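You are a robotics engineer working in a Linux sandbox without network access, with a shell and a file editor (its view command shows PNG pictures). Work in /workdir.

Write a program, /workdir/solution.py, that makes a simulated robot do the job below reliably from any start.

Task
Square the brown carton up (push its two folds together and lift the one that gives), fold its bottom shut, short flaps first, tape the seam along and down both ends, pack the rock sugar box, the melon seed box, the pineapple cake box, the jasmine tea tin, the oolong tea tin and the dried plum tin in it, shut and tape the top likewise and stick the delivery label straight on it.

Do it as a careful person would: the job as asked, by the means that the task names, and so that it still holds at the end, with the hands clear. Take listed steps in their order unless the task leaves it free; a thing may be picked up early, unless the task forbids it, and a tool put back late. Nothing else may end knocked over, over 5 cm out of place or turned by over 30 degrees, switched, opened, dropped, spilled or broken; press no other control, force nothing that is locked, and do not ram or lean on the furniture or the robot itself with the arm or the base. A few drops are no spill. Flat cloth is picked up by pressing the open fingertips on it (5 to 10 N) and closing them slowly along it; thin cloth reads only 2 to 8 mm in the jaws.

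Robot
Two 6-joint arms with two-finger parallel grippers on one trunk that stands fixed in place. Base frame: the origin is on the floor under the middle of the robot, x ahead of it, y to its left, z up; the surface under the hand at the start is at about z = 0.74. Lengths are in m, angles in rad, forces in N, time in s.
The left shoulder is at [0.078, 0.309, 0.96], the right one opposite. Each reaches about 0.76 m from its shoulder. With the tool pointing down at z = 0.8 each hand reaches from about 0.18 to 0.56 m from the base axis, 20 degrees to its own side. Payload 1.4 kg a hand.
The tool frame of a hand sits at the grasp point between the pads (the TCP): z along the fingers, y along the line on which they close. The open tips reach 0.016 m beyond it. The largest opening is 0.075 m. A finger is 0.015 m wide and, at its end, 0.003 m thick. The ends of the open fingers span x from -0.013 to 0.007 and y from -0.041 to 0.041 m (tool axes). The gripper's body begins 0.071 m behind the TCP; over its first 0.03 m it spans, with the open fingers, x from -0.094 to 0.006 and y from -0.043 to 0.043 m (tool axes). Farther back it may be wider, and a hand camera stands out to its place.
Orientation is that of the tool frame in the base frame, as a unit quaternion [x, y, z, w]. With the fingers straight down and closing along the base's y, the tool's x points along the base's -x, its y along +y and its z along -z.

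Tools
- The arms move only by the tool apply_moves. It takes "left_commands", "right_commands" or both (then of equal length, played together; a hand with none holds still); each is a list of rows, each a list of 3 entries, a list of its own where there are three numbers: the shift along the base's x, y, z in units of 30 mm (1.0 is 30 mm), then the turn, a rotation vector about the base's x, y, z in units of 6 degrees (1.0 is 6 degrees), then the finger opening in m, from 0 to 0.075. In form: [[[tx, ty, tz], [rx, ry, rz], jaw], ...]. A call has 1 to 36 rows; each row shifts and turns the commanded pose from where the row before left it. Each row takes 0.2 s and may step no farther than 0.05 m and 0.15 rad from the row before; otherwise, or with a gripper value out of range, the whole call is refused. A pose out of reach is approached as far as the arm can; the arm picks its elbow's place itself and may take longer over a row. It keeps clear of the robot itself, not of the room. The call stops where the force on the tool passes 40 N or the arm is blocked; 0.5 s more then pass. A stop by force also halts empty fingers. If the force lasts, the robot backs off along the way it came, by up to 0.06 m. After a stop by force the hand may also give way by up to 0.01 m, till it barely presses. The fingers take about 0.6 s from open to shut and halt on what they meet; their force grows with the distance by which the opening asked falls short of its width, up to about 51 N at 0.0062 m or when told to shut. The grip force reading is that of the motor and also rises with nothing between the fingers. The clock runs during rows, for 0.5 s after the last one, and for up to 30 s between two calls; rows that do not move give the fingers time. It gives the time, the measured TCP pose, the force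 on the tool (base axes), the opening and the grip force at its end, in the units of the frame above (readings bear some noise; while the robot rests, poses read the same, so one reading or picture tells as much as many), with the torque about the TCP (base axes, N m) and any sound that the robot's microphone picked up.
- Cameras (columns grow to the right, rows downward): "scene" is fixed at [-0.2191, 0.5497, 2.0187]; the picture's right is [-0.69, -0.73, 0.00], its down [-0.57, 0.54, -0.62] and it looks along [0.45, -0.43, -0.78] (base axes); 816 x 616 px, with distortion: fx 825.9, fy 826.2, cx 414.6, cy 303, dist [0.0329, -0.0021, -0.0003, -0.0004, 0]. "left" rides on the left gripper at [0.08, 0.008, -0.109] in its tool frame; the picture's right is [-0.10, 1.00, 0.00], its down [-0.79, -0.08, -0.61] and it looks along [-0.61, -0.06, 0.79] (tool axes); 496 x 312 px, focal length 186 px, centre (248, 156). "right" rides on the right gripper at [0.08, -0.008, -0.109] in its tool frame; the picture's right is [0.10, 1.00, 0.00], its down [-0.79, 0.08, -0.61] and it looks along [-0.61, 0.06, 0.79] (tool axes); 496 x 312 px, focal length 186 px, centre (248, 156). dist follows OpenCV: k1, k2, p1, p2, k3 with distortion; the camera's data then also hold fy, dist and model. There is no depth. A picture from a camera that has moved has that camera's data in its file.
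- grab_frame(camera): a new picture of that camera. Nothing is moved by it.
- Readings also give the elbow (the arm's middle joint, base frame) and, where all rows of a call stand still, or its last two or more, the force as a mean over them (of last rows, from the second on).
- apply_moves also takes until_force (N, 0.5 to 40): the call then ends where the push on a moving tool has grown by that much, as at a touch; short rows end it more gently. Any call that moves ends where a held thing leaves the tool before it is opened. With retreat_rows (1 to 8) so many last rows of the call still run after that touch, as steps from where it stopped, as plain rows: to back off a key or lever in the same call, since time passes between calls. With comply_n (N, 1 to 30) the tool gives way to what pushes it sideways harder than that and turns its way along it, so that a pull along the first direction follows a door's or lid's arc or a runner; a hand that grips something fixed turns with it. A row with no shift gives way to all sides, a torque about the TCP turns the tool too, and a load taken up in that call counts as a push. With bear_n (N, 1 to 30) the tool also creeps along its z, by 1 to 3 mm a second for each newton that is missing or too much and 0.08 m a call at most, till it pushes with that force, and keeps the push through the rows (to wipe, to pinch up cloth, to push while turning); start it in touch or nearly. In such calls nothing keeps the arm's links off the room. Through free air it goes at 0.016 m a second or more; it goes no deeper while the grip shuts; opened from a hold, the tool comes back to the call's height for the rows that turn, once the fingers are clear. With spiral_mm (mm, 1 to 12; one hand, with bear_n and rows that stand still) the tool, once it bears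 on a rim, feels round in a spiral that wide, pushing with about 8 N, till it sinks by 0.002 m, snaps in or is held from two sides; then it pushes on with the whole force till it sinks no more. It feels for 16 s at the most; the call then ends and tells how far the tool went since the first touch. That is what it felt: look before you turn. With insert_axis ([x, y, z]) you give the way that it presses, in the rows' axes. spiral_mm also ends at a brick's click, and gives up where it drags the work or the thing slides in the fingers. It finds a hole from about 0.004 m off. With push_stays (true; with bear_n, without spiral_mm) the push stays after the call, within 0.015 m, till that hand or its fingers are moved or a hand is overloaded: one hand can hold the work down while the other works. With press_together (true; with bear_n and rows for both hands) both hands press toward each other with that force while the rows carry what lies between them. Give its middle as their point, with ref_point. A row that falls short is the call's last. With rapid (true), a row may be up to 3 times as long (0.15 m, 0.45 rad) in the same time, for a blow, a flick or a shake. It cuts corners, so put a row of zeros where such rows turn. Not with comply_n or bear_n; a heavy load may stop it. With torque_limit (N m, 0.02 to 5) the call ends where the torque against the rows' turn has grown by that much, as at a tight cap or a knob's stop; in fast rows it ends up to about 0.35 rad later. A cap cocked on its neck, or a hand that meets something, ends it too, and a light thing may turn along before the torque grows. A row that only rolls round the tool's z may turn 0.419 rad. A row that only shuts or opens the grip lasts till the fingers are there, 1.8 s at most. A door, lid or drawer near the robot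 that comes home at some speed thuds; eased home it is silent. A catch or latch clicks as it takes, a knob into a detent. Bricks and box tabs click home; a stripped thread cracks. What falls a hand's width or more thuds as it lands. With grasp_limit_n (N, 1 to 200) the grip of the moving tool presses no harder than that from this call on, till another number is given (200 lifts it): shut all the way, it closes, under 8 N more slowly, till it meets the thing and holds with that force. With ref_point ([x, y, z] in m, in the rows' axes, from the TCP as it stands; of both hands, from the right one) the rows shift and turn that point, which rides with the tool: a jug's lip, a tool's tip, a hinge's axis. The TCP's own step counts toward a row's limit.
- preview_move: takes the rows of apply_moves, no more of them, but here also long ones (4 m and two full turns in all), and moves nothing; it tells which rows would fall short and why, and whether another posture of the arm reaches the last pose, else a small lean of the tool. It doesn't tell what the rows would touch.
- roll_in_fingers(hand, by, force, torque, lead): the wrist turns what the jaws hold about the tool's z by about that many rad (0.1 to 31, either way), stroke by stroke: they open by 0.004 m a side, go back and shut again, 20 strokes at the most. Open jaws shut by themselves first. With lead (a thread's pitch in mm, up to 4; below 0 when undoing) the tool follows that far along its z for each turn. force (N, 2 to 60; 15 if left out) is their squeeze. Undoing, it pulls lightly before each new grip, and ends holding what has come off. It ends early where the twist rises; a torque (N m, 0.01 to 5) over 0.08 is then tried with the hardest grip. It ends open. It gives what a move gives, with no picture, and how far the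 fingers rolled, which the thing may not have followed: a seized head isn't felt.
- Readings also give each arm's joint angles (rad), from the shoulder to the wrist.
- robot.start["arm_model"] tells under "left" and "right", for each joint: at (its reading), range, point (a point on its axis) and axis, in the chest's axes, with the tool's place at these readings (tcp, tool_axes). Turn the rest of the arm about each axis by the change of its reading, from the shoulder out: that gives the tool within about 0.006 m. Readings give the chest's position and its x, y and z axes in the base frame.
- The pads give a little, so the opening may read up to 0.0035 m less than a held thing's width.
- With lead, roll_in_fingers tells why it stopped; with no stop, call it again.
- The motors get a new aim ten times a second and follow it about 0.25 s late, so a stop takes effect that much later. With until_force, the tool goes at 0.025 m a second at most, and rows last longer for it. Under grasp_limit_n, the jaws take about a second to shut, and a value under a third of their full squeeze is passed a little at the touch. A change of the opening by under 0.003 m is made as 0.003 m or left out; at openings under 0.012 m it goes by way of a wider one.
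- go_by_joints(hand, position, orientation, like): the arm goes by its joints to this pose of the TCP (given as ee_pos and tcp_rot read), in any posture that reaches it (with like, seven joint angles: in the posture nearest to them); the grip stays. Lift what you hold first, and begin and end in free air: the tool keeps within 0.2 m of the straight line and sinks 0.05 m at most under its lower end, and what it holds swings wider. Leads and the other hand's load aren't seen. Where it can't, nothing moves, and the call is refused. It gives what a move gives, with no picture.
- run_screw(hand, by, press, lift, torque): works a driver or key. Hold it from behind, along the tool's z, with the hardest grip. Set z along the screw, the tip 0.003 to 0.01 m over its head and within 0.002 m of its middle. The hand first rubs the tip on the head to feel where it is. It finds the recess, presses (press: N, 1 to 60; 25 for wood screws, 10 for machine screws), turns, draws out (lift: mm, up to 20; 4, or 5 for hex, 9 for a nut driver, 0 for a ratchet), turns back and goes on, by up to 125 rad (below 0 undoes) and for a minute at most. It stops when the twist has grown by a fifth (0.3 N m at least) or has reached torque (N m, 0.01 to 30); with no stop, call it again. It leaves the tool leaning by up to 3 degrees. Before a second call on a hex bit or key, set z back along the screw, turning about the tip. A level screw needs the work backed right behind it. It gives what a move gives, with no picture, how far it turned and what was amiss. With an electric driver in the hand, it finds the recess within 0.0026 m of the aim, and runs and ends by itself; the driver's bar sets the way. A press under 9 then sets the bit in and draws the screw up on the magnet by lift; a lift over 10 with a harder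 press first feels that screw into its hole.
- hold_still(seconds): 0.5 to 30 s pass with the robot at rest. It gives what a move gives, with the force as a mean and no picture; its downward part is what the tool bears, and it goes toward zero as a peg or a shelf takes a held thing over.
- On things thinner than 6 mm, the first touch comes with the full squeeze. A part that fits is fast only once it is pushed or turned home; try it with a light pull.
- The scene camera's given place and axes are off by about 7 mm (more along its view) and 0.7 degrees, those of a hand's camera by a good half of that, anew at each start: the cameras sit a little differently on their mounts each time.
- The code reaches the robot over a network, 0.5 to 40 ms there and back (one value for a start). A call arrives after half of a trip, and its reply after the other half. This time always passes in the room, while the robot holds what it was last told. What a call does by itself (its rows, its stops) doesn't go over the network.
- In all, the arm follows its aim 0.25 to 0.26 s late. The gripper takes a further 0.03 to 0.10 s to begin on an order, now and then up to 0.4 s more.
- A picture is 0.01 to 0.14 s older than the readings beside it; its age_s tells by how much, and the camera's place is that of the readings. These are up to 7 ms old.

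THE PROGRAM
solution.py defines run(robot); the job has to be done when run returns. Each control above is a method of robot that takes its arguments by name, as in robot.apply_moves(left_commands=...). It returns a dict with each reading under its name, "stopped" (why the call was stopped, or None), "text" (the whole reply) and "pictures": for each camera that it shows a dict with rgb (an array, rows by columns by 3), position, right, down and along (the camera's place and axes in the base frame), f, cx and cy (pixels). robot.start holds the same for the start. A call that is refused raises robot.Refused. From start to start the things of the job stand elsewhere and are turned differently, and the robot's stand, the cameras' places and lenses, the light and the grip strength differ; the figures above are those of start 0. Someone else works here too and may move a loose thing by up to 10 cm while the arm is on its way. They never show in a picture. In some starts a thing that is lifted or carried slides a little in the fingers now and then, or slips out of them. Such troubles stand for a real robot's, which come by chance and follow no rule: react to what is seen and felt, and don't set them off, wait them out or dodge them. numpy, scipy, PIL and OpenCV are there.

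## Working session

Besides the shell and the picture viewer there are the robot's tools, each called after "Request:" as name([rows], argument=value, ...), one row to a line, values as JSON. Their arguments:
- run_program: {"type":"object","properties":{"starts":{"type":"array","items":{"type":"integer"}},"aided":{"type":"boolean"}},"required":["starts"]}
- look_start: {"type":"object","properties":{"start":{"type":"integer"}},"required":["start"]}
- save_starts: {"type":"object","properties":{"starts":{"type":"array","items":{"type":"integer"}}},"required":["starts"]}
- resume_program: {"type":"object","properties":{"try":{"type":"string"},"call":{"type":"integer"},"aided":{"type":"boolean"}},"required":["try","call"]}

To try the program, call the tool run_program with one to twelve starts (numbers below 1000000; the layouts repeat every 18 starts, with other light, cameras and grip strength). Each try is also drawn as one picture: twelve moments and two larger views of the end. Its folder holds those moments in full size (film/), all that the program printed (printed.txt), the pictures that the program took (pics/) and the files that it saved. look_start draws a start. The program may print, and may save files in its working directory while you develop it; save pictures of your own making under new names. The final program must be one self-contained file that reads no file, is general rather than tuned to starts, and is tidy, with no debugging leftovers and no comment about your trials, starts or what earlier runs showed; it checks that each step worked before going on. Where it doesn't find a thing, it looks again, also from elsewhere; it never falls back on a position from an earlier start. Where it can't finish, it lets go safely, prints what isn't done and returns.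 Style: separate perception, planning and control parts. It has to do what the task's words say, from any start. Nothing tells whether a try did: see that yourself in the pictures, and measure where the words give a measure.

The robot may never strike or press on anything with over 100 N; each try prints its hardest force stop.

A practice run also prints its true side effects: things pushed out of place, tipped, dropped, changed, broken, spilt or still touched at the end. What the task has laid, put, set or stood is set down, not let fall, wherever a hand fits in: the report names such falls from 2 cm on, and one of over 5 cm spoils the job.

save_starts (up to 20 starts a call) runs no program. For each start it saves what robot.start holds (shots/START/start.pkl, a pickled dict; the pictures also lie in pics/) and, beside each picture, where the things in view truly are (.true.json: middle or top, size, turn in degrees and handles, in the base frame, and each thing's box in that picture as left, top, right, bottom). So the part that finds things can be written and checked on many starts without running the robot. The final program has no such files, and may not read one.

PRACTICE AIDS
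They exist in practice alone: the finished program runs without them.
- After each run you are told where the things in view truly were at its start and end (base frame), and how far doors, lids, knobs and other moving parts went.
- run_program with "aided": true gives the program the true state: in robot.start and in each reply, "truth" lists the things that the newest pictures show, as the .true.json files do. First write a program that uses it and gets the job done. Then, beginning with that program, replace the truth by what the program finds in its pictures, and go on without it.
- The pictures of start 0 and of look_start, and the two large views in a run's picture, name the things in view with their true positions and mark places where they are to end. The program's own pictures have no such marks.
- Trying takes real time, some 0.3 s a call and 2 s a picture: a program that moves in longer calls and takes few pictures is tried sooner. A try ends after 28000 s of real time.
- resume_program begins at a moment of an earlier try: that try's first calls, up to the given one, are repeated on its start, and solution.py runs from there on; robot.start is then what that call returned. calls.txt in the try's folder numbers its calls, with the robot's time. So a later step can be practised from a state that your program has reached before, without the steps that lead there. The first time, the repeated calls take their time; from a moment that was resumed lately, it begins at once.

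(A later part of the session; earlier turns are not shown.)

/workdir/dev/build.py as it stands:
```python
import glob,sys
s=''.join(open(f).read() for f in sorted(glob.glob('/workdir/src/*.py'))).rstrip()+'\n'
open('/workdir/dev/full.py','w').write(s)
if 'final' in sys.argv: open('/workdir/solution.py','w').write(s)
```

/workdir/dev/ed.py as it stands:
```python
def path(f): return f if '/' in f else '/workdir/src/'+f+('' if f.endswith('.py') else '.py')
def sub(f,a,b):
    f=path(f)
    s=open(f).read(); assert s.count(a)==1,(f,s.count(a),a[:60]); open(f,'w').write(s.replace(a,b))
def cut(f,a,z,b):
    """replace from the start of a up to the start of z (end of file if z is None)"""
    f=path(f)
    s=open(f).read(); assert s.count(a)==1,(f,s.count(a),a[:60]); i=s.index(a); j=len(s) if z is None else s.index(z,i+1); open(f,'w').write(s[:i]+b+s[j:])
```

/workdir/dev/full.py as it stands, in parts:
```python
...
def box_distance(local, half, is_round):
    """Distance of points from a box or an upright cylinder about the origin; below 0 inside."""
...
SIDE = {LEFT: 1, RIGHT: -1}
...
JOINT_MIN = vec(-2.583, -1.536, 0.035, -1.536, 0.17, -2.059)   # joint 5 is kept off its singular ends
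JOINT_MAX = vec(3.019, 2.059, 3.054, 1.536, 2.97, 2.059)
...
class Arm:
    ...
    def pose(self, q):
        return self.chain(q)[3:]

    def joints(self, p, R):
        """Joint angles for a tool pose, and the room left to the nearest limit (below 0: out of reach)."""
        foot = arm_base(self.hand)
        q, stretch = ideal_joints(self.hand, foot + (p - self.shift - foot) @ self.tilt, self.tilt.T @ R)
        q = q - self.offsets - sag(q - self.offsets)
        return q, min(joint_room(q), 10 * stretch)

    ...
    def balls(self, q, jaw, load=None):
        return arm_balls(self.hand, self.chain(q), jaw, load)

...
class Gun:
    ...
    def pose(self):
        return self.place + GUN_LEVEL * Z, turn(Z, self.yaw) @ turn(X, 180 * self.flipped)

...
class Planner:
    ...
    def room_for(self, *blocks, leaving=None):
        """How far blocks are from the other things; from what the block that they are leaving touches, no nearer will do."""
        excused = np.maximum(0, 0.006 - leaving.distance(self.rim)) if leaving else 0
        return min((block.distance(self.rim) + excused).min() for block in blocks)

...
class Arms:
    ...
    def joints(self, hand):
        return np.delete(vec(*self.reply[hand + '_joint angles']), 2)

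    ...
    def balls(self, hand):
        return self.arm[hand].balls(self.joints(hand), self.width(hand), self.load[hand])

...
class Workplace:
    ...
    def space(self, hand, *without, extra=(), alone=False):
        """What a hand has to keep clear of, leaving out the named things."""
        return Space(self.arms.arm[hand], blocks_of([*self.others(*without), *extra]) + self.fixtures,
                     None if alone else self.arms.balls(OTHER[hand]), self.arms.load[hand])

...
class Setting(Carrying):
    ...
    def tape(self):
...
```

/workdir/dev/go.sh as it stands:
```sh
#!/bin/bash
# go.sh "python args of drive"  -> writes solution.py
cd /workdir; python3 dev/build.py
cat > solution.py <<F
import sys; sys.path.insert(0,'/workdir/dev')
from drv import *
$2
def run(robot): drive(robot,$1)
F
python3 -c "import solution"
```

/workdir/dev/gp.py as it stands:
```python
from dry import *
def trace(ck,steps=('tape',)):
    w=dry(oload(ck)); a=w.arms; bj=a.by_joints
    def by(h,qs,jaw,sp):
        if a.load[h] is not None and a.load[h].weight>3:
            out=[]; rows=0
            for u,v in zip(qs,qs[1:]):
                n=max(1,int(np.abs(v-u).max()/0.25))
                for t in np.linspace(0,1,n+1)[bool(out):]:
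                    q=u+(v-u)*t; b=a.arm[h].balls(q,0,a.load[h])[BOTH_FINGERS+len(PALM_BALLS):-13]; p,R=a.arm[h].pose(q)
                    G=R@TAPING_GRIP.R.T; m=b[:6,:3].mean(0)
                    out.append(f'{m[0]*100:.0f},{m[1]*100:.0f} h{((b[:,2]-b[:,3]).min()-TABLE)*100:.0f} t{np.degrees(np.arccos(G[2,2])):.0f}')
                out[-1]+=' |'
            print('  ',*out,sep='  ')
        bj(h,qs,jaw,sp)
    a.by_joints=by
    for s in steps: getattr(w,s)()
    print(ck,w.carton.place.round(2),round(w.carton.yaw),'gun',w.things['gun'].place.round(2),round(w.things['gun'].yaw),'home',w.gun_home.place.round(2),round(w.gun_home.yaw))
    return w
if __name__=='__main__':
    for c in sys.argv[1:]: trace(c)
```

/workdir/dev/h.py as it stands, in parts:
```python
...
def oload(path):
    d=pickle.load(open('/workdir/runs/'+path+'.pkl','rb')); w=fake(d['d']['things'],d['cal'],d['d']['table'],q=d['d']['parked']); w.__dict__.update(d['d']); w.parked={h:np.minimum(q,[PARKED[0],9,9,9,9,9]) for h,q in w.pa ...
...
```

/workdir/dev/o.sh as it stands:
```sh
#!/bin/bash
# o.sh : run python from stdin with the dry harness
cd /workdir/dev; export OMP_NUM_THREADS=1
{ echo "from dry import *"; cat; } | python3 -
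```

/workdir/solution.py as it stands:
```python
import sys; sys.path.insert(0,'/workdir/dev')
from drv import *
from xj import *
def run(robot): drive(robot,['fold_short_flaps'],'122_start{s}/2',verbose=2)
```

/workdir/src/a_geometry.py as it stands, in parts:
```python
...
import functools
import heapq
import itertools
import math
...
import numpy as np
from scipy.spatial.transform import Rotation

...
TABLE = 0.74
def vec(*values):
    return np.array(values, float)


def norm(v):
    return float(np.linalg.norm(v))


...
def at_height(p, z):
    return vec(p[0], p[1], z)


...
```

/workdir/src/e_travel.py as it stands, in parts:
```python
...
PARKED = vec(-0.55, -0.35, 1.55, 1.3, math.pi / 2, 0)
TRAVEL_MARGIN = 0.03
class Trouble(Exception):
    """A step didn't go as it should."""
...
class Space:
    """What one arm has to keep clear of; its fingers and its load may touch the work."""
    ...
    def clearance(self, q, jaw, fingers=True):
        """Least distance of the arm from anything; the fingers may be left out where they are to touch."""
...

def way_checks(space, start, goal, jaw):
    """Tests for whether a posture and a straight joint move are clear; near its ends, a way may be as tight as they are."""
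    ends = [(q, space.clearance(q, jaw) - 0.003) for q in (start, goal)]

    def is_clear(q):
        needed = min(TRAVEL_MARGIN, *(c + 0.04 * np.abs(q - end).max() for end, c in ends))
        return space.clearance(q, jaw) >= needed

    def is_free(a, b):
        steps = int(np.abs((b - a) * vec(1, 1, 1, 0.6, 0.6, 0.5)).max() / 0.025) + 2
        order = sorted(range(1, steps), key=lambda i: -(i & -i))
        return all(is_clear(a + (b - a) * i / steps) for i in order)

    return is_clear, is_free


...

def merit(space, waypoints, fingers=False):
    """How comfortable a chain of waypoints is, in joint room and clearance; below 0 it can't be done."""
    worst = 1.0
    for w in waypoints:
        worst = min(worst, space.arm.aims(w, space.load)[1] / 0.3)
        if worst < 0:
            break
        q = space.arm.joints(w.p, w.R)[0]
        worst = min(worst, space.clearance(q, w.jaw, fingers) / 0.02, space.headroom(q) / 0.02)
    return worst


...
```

```bash
cd /workdir; dev/o.sh <<'E'
w=dry(oload('122_start86/3'))
lw=full.low_way
def low(space,start,goal,jaw):
    print(np.degrees(start).round(),np.degrees(goal).round())
    for t in (0.5,0.6,0.7,0.8):
        p,R=space.arm.pose(start+(goal-start)*t); print(t,p.round(2))
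        for z in (0.9,0.95,1.0,1.05):
            row=[]
            for dx,dy in ((0,0),(0.06,0),(0,-0.06),(0,-0.12),(0.06,-0.06),(0.06,0.06),(-0.06,0)):
                q,room=space.arm.joints(vec(p[0]+dx,p[1]+dy,z),R); b=space.arm.balls(q,0,space.load)[:-4]
                g=box_distance((b[None,:,:3]-space.middles[:,None])@space.axes,space.halves[:,None],space.rounds)-b[:,3]; m=np.unravel_index(g.argmin(),g.shape)
                row.append(f'{room:5.2f}/{space.clearance(q,0)*100:3.0f} k{m[0]}b{m[1]}')
            print('  ',z,*row,sep='  ')
    print([(i,m.round(2)) for i,m in enumerate(space.middles) if m[1]<-0.25 or i>len(space.middles)-4])
    raise SystemExit
full.low_way=low; w.tape()
E
```

```text
[-58.  29. 116.  31.  81. 103.] [-16.  21.  94.  -7.  30. -12.]
0.5 [ 0.5  -0.47  0.91]
    0.9   0.80/  1 k3b45   0.85/  5 k3b45   0.74/  6 k3b45   0.70/  8 k22b41   0.79/  7 k30b45   0.93/  1 k3b45   0.75/ -0 k6b45
    0.95   0.80/  1 k7b45   0.85/  6 k7b45   0.74/  6 k6b45   0.58/ 10 k22b41   0.65/  7 k30b45   0.93/  2 k10b45   0.75/  1 k7b45
    1.0   0.80/  3 k7b45   0.79/  6 k7b45   0.74/  8 k7b45   0.37/ 13 k6b45   0.44/  7 k30b45   0.93/  2 k10b45   0.75/  5 k7b45
    1.05   0.80/  7 k7b45   0.52/  6 k31b45   0.53/ 11 k7b45   0.12/ 14 k29b45   0.19/  7 k30b45   0.80/  6 k7b44   0.75/  8 k7b45
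0.6 [ 0.52 -0.44  0.94]
    0.9   0.72/ -1 k3b45   0.77/  3 k3b45   0.64/  3 k3b45   0.58/  6 k3b45   0.69/  6 k26b41   0.85/ -1 k3b45   0.66/ -0 k6b45
    0.95   0.72/ -1 k3b45   0.76/  3 k3b45   0.64/  3 k3b45   0.58/  9 k3b45   0.68/  6 k26b41   0.85/ -1 k3b45   0.66/ -0 k6b45
    1.0   0.72/ -0 k7b45   0.76/  3 k7b45   0.64/  5 k6b45   0.45/ 10 k6b45   0.48/  6 k26b41   0.85/ -1 k10b45   0.65/  2 k7b45
    1.05   0.72/  3 k7b45   0.56/  5 k7b45   0.60/  8 k7b45   0.20/ 12 k6b45   0.24/  7 k28b0   0.81/  2 k10b45   0.65/  6 k7b45
0.7 [ 0.54 -0.41  0.96]
    0.9   0.63/ -2 k3b45   0.67/  1 k28b41   0.54/  3 k3b45   0.47/  4 k3b45   0.59/  2 k27b41   0.77/ -2 k3b45   0.57/ -0 k6b45
    0.95   0.63/ -2 k3b45   0.67/  1 k28b41   0.54/  3 k3b45   0.47/  9 k3b45   0.59/  2 k27b41   0.77/ -2 k3b45   0.57/ -0 k6b45
    1.0   0.63/ -1 k4b45   0.67/  2 k28b41   0.54/  3 k6b45   0.47/  9 k6b45   0.53/  2 k27b41   0.77/ -1 k4b45   0.57/ -0 k6b45
    1.05   0.63/  0 k7b45   0.60/  3 k7b45   0.54/  5 k7b45   0.30/ 10 k6b45   0.30/  4 k28b0   0.77/ -1 k10b45   0.57/  3 k7b45
0.8 [ 0.56 -0.38  0.99]
    0.9   0.54/ -1 k5b45   0.58/ -1 k28b41   0.44/  2 k5b45   0.36/  2 k27b41   0.49/  0 k28b41   0.69/ -2 k29b41   0.48/ -1 k8b45
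    0.95   0.54/ -1 k3b45   0.58/ -1 k28b41   0.44/  3 k3b45   0.36/  7 k27b41   0.49/  0 k28b41   0.69/ -2 k29b41   0.48/ -1 k6b45
    1.0   0.54/ -1 k3b45   0.58/  0 k29b42   0.44/  3 k3b45   0.36/  7 k27b41   0.49/  1 k28b42   0.69/ -1 k3b45   0.48/ -1 k6b45
    1.05   0.54/ -1 k7b45   0.58/  2 k29b1   0.44/  4 k6b45   0.36/  9 k28b1   0.37/  3 k29b0   0.69/ -0 k10b45   0.48/ -0 k7b45
[(20, array([ 0.59, -0.92,  0.82])), (21, array([ 0.62, -0.86,  0.82])), (22, array([ 0.62, -0.8 ,  0.82])), (23, array([ 1.21, -0.74,  0.89])), (24, array([ 1.21, -0.68,  0.89])), (25, array([ 1.04, -0.62,  0.89])), (26, array([ 0.98, -0.56,  0.89])), (27, array([ 0.97, -0.5 ,  0.89])), (28, array([ 0.96, -0.44,  0.89])), (29, array([ 0.95, -0.38,  0.89])), (30, array([ 0.94, -0.32,  0.89])), (31, array([ 0.93, -0.26,  0.89])), (39, array([0.  , 0.  , 0.45])), (40, array([-0.03,  0.  ,  1.2 ])), (41, array([-0. ,  0. ,  1.5]))]
```

```bash
cd /workdir/dev; sed -n 1,25p ../src/a_geometry.py; grep -n "heapq\|shortest_way" ../src/*.py; python3 - <<'E'
from ed import *
cut('e_travel.py','def way_checks(space, start, goal, jaw):','def merit(','''class Roadmap:
    """Clear postures of an arm, the start and the goal first, and the straight joint moves between them."""

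    def __init__(self, space, start, goal, jaw):
        self.space, self.jaw, self.nodes, self.checked = space, jaw, [start, goal], {}
        self.ends = [(q, space.clearance(q, jaw) - 0.003) for q in (start, goal)]

    def is_clear(self, q):
        """Near its ends, a way may be as tight as they are."""
        needed = min(TRAVEL_MARGIN, *(c + 0.04 * np.abs(q - end).max() for end, c in self.ends))
        return self.space.clearance(q, self.jaw) >= needed

    def is_free(self, i, k):
        if (i, k) not in self.checked:
            a, b = self.nodes[i], self.nodes[k]
            steps = int(np.abs((b - a) * vec(1, 1, 1, 0.6, 0.6, 0.5)).max() / 0.025) + 2
            order = sorted(range(1, steps), key=lambda n: -(n & -n))
            self.checked[i, k] = self.checked[k, i] = all(self.is_clear(a + (b - a) * n / steps) for n in order)
        return self.checked[i, k]

    def add(self, postures):
        arm = self.space.arm
        self.nodes += [q for q in postures if self.is_clear(q) and arm.joints(*arm.pose(q))[1] > 0]

    def cheapest(self, price):
        """The postures of the cheapest free way, or None; price(lengths) gives what the moves cost."""
        nodes = np.array(self.nodes)
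        costs = price(np.linalg.norm(nodes[:, None] - nodes, axis=-1))
        for pair, free in self.checked.items():
            costs[pair] *= free     # no cost, no move
        for _ in range(400):
            totals, before = dijkstra(costs, indices=0, return_predecessors=True)
            if totals[1] == math.inf:
                break
            way = [1]
            while way[0]:
                way.insert(0, before[way[0]])
            blocked = next((pair for pair in zip(way, way[1:]) if not self.is_free(*pair)), None)
            if blocked is None:
                return list(nodes[way])
            costs[blocked] = costs[blocked[::-1]] = 0
        return None


def plan_travel(space, start, goal, jaw):
    """Joint postures from start to goal, with clear straight joint moves between them."""
    arm, roads, chance = space.arm, Roadmap(space, start, goal, jaw), np.random.default_rng(0)
    if roads.is_free(0, 1):
        return [start, goal]
    roads.add([PARKED])
    for q in (start, goal):
        p, R = arm.pose(q)
        vias = (arm.joints(p - back * R[:, 2] + up * Z, R)
                for back, up in ((0.04, 0), (0.08, 0), (0, 0.05), (0.04, 0.05), (0, 0.11), (0.08, 0.1), (0.04, 0.18)))
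        roads.add([via for via, room in vias if room > 0.02] + [q - vec(0, lift, 0, 0, 0, 0) for lift in (0.15, 0.35, 0.7)])
    for spread in (0.0, 0.2, 0.35, 0.6):
        for _ in range(40 if spread else 0):
            q = start + (goal - start) * chance.choice([0, 1, chance.random()]) + chance.normal(0, spread, 6)
            roads.add([np.clip(q - vec(0, spread, 0, 0, 0, 0), JOINT_MIN + 0.2, JOINT_MAX - 0.2)])
        way = roads.cheapest(lambda lengths: lengths + 0.1)
        if way:
            return way
    raise Trouble(f'no free way for the {arm.hand} arm')


def low_way(space, start, goal, jaw):
    """Like plan_travel, but the load stays as low as it can; None if no such way is found."""
    arm, roads = space.arm, Roadmap(space, start, goal, jaw)
    asides = [vec(x, SIDE[arm.hand] * y, 0) for x, y in ((0, 0), (0.04, 0), (0.02, 0.06), (0, 0.12))]
    for (p, R), aside in itertools.product(map(arm.pose, np.linspace(start, goal, 11)), asides):
        vias = (arm.joints(at_height(p + aside, z), R) for z in np.arange(TABLE + 0.05, TABLE + 0.45, 0.03))
        roads.add([via for via, room in vias if room > 0.05])
    heights = np.array([arm.balls(q, jaw, space.load)[:-4, 2].min() - TABLE for q in roads.nodes])
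    return roads.cheapest(lambda lengths: (lengths + 0.05) * (0.1 + heights + heights[:, None]) * (lengths < 0.5))


''')
sub('a_geometry.py','import heapq\n','')
sub('a_geometry.py','from scipy.spatial','from scipy.sparse.csgraph import dijkstra\nfrom scipy.spatial') if open(path('a_geometry.py')).read().count('from scipy.spatial')==1 else print('manual')
E
python3 build.py; time OMP_NUM_THREADS=1 python3 gp.py 122_start82/3 122_start85/3 122_start86/3 122_start86/7 122_start90/3
```

```text
"""Set up a carton, tape its bottom, pack six goods, tape its top and label it.

The file has five parts: geometry, models (arm and things), perception, planning and control,
followed by the steps of the job. Lengths are in metres, forces in newtons and angles in degrees,
except joint angles and rotation vectors, which are in radians.
"""
import contextlib
import functools
import heapq
import itertools
import math
from dataclasses import dataclass, field, replace

import cv2
import numpy as np
from scipy.spatial.transform import Rotation

# ======================================================================================
# Geometry
# ======================================================================================

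X, Y, Z = np.eye(3)
NONE = np.zeros(3)
TABLE = 0.74

../src/a_geometry.py:9:import heapq
../src/e_travel.py:111:            way = shortest_way(nodes, blocked)
../src/e_travel.py:124:def shortest_way(nodes, blocked):
../src/e_travel.py:130:        _, cost, way = heapq.heappop(queue)
../src/e_travel.py:139:                    heapq.heappush(queue, (total + lengths[i, 1], total, way + [i]))
    36,-43 h3 t0  42,-41 h6 t10 |  44,-39 h5 t20 |  43,-43 h4 t30 |  44,-41 h9 t40 |  46,-41 h16 t50 |  45,-46 h7 t59 |  48,-46 h2 t68 |  56,-38 h6 t84 |  58,-31 h12 t90 |
    30,-2 h12 t90  30,-2 h18 t90 |  32,-8 h24 t90 |  36,-11 h22 t84 |  34,-17 h25 t84 |  36,-22 h22 t78 |  37,-26 h19 t70 |  37,-30 h15 t62 |  36,-34 h14 t53 |  36,-36 h17 t43 |  36,-39 h18 t33 |  36,-43 h11 t23 |  36,-43 h5 t23 |  39,-42 h4 t11 |  36,-43 h3 t0 |
122_start82/3 [ 0.42 -0.13  0.74] -46 gun [ 0.32 -0.44  0.74] 17 home [ 0.33 -0.45  0.74] 5
    48,-54 h3 t0  55,-47 h5 t20 |  55,-43 h4 t30 |  55,-41 h6 t40 |  53,-44 h3 t50 |  54,-43 h4 t59 |  55,-41 h5 t68 |  57,-40 h6 t77 |  59,-39 h6 t84 |  60,-31 h12 t90 |
    32,-2 h12 t90  32,-2 h15 t90 |  32,-2 h24 t90 |  36,-4 h22 t84 |  40,-7 h22 t77 |  44,-7 h25 t77 |  46,-11 h22 t70 |  46,-21 h24 t62 |  48,-25 h23 t53 |  47,-36 h24 t43 |  49,-41 h18 t33 |  50,-48 h8 t22 |  52,-51 h4 t11 |  48,-54 h3 t0 |
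122_start85/3 [ 0.44 -0.13  0.74] -46 gun [ 0.45 -0.56  0.74] 22 home [ 0.45 -0.6   0.74] -14
    39,-52 h3 t0  48,-46 h5 t20 |  49,-44 h4 t30 |  49,-41 h6 t40 |  48,-46 h3 t50 |  51,-43 h5 t68 |  54,-42 h3 t77 |  57,-40 h3 t84 |  58,-32 h12 t90 |
    30,-3 h12 t90  30,-3 h18 t90 |  34,-3 h24 t90 |  39,-6 h22 t84 |  42,-10 h22 t78 |  43,-15 h22 t70 |  42,-25 h24 t62 |  43,-29 h23 t53 |  41,-39 h23 t43 |  42,-44 h18 t33 |  42,-49 h8 t22 |  44,-50 h4 t11 |  39,-52 h3 t0 |
122_start86/3 [ 0.42 -0.15  0.74] -46 gun [ 0.36 -0.54  0.74] 15 home [ 0.36 -0.55  0.74] 3
    39,-52 h3 t0  43,-47 h5 t20 |  48,-43 h6 t40 |  47,-48 h3 t50 |  46,-53 h4 t59 |  52,-46 h9 t77 |  56,-46 h6 t84 |  57,-39 h5 t90 |
    34,-6 h5 t90  34,-6 h12 t90 |  38,-6 h18 t90 |  42,-9 h16 t84 |  44,-13 h16 t78 |  43,-24 h16 t70 |  43,-28 h15 t62 |  43,-31 h14 t53 |  43,-35 h14 t44 |  44,-39 h15 t33 |  44,-44 h8 t23 |  43,-51 h4 t11 |  39,-52 h3 t0 |
122_start86/7 [ 0.44 -0.19  0.74] -55 gun [ 0.36 -0.54  0.74] 15 home [ 0.36 -0.55  0.74] 3
    46,-57 h3 t0  53,-49 h5 t20 |  54,-45 h4 t30 |  54,-42 h6 t40 |  52,-46 h3 t50 |  53,-44 h4 t59 |  54,-42 h5 t68 |  56,-41 h6 t77 |  58,-39 h6 t84 |  58,-31 h12 t90 |
    30,-2 h12 t90  30,-2 h18 t90 |  30,-2 h24 t90 |  35,-4 h22 t84 |  39,-7 h22 t78 |  43,-7 h25 t78 |  45,-11 h22 t70 |  46,-22 h24 t62 |  45,-32 h23 t53 |  47,-37 h20 t43 |  48,-43 h15 t33 |  49,-50 h5 t22 |  51,-53 h4 t11 |  46,-57 h3 t0 |
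122_start90/3 [ 0.42 -0.13  0.74] -46 gun [ 0.42 -0.59  0.74] 17 home [ 0.43 -0.6   0.74] 5
real	1m28.082s
user	1m27.154s
sys	0m0.083s
```

```bash
cd /workdir
dev/go.sh "0,tries=5,quiet=True"; cat dev/dryall.py | head -20
```

```text
"""dry runs of real surveys: dryall.py [-v] starts"""
from dry import *
import glob
def ck(s): return sorted(glob.glob(f'/workdir/runs/*_start{s}/0.pkl'))[-1][14:-4]
def go(s):
    try: play(ck(s),[],'-v' not in sys.argv)
    except Exception: print(s,traceback.format_exc()[-500:])
if __name__=='__main__':
    import multiprocessing; multiprocessing.Pool(2).map(go,[int(x) for x in sys.argv[1:] if x!='-v'] or [s for s in range(19,37) if glob.glob(f'/workdir/runs/*_start{s}/0.pkl')],1)

def stuck(s):
    w=oload(ck(s)); w.things,w.packed,w.arms.load=pickle.load(open(f'/tmp/dry_{s}.pkl','rb')); return w
```

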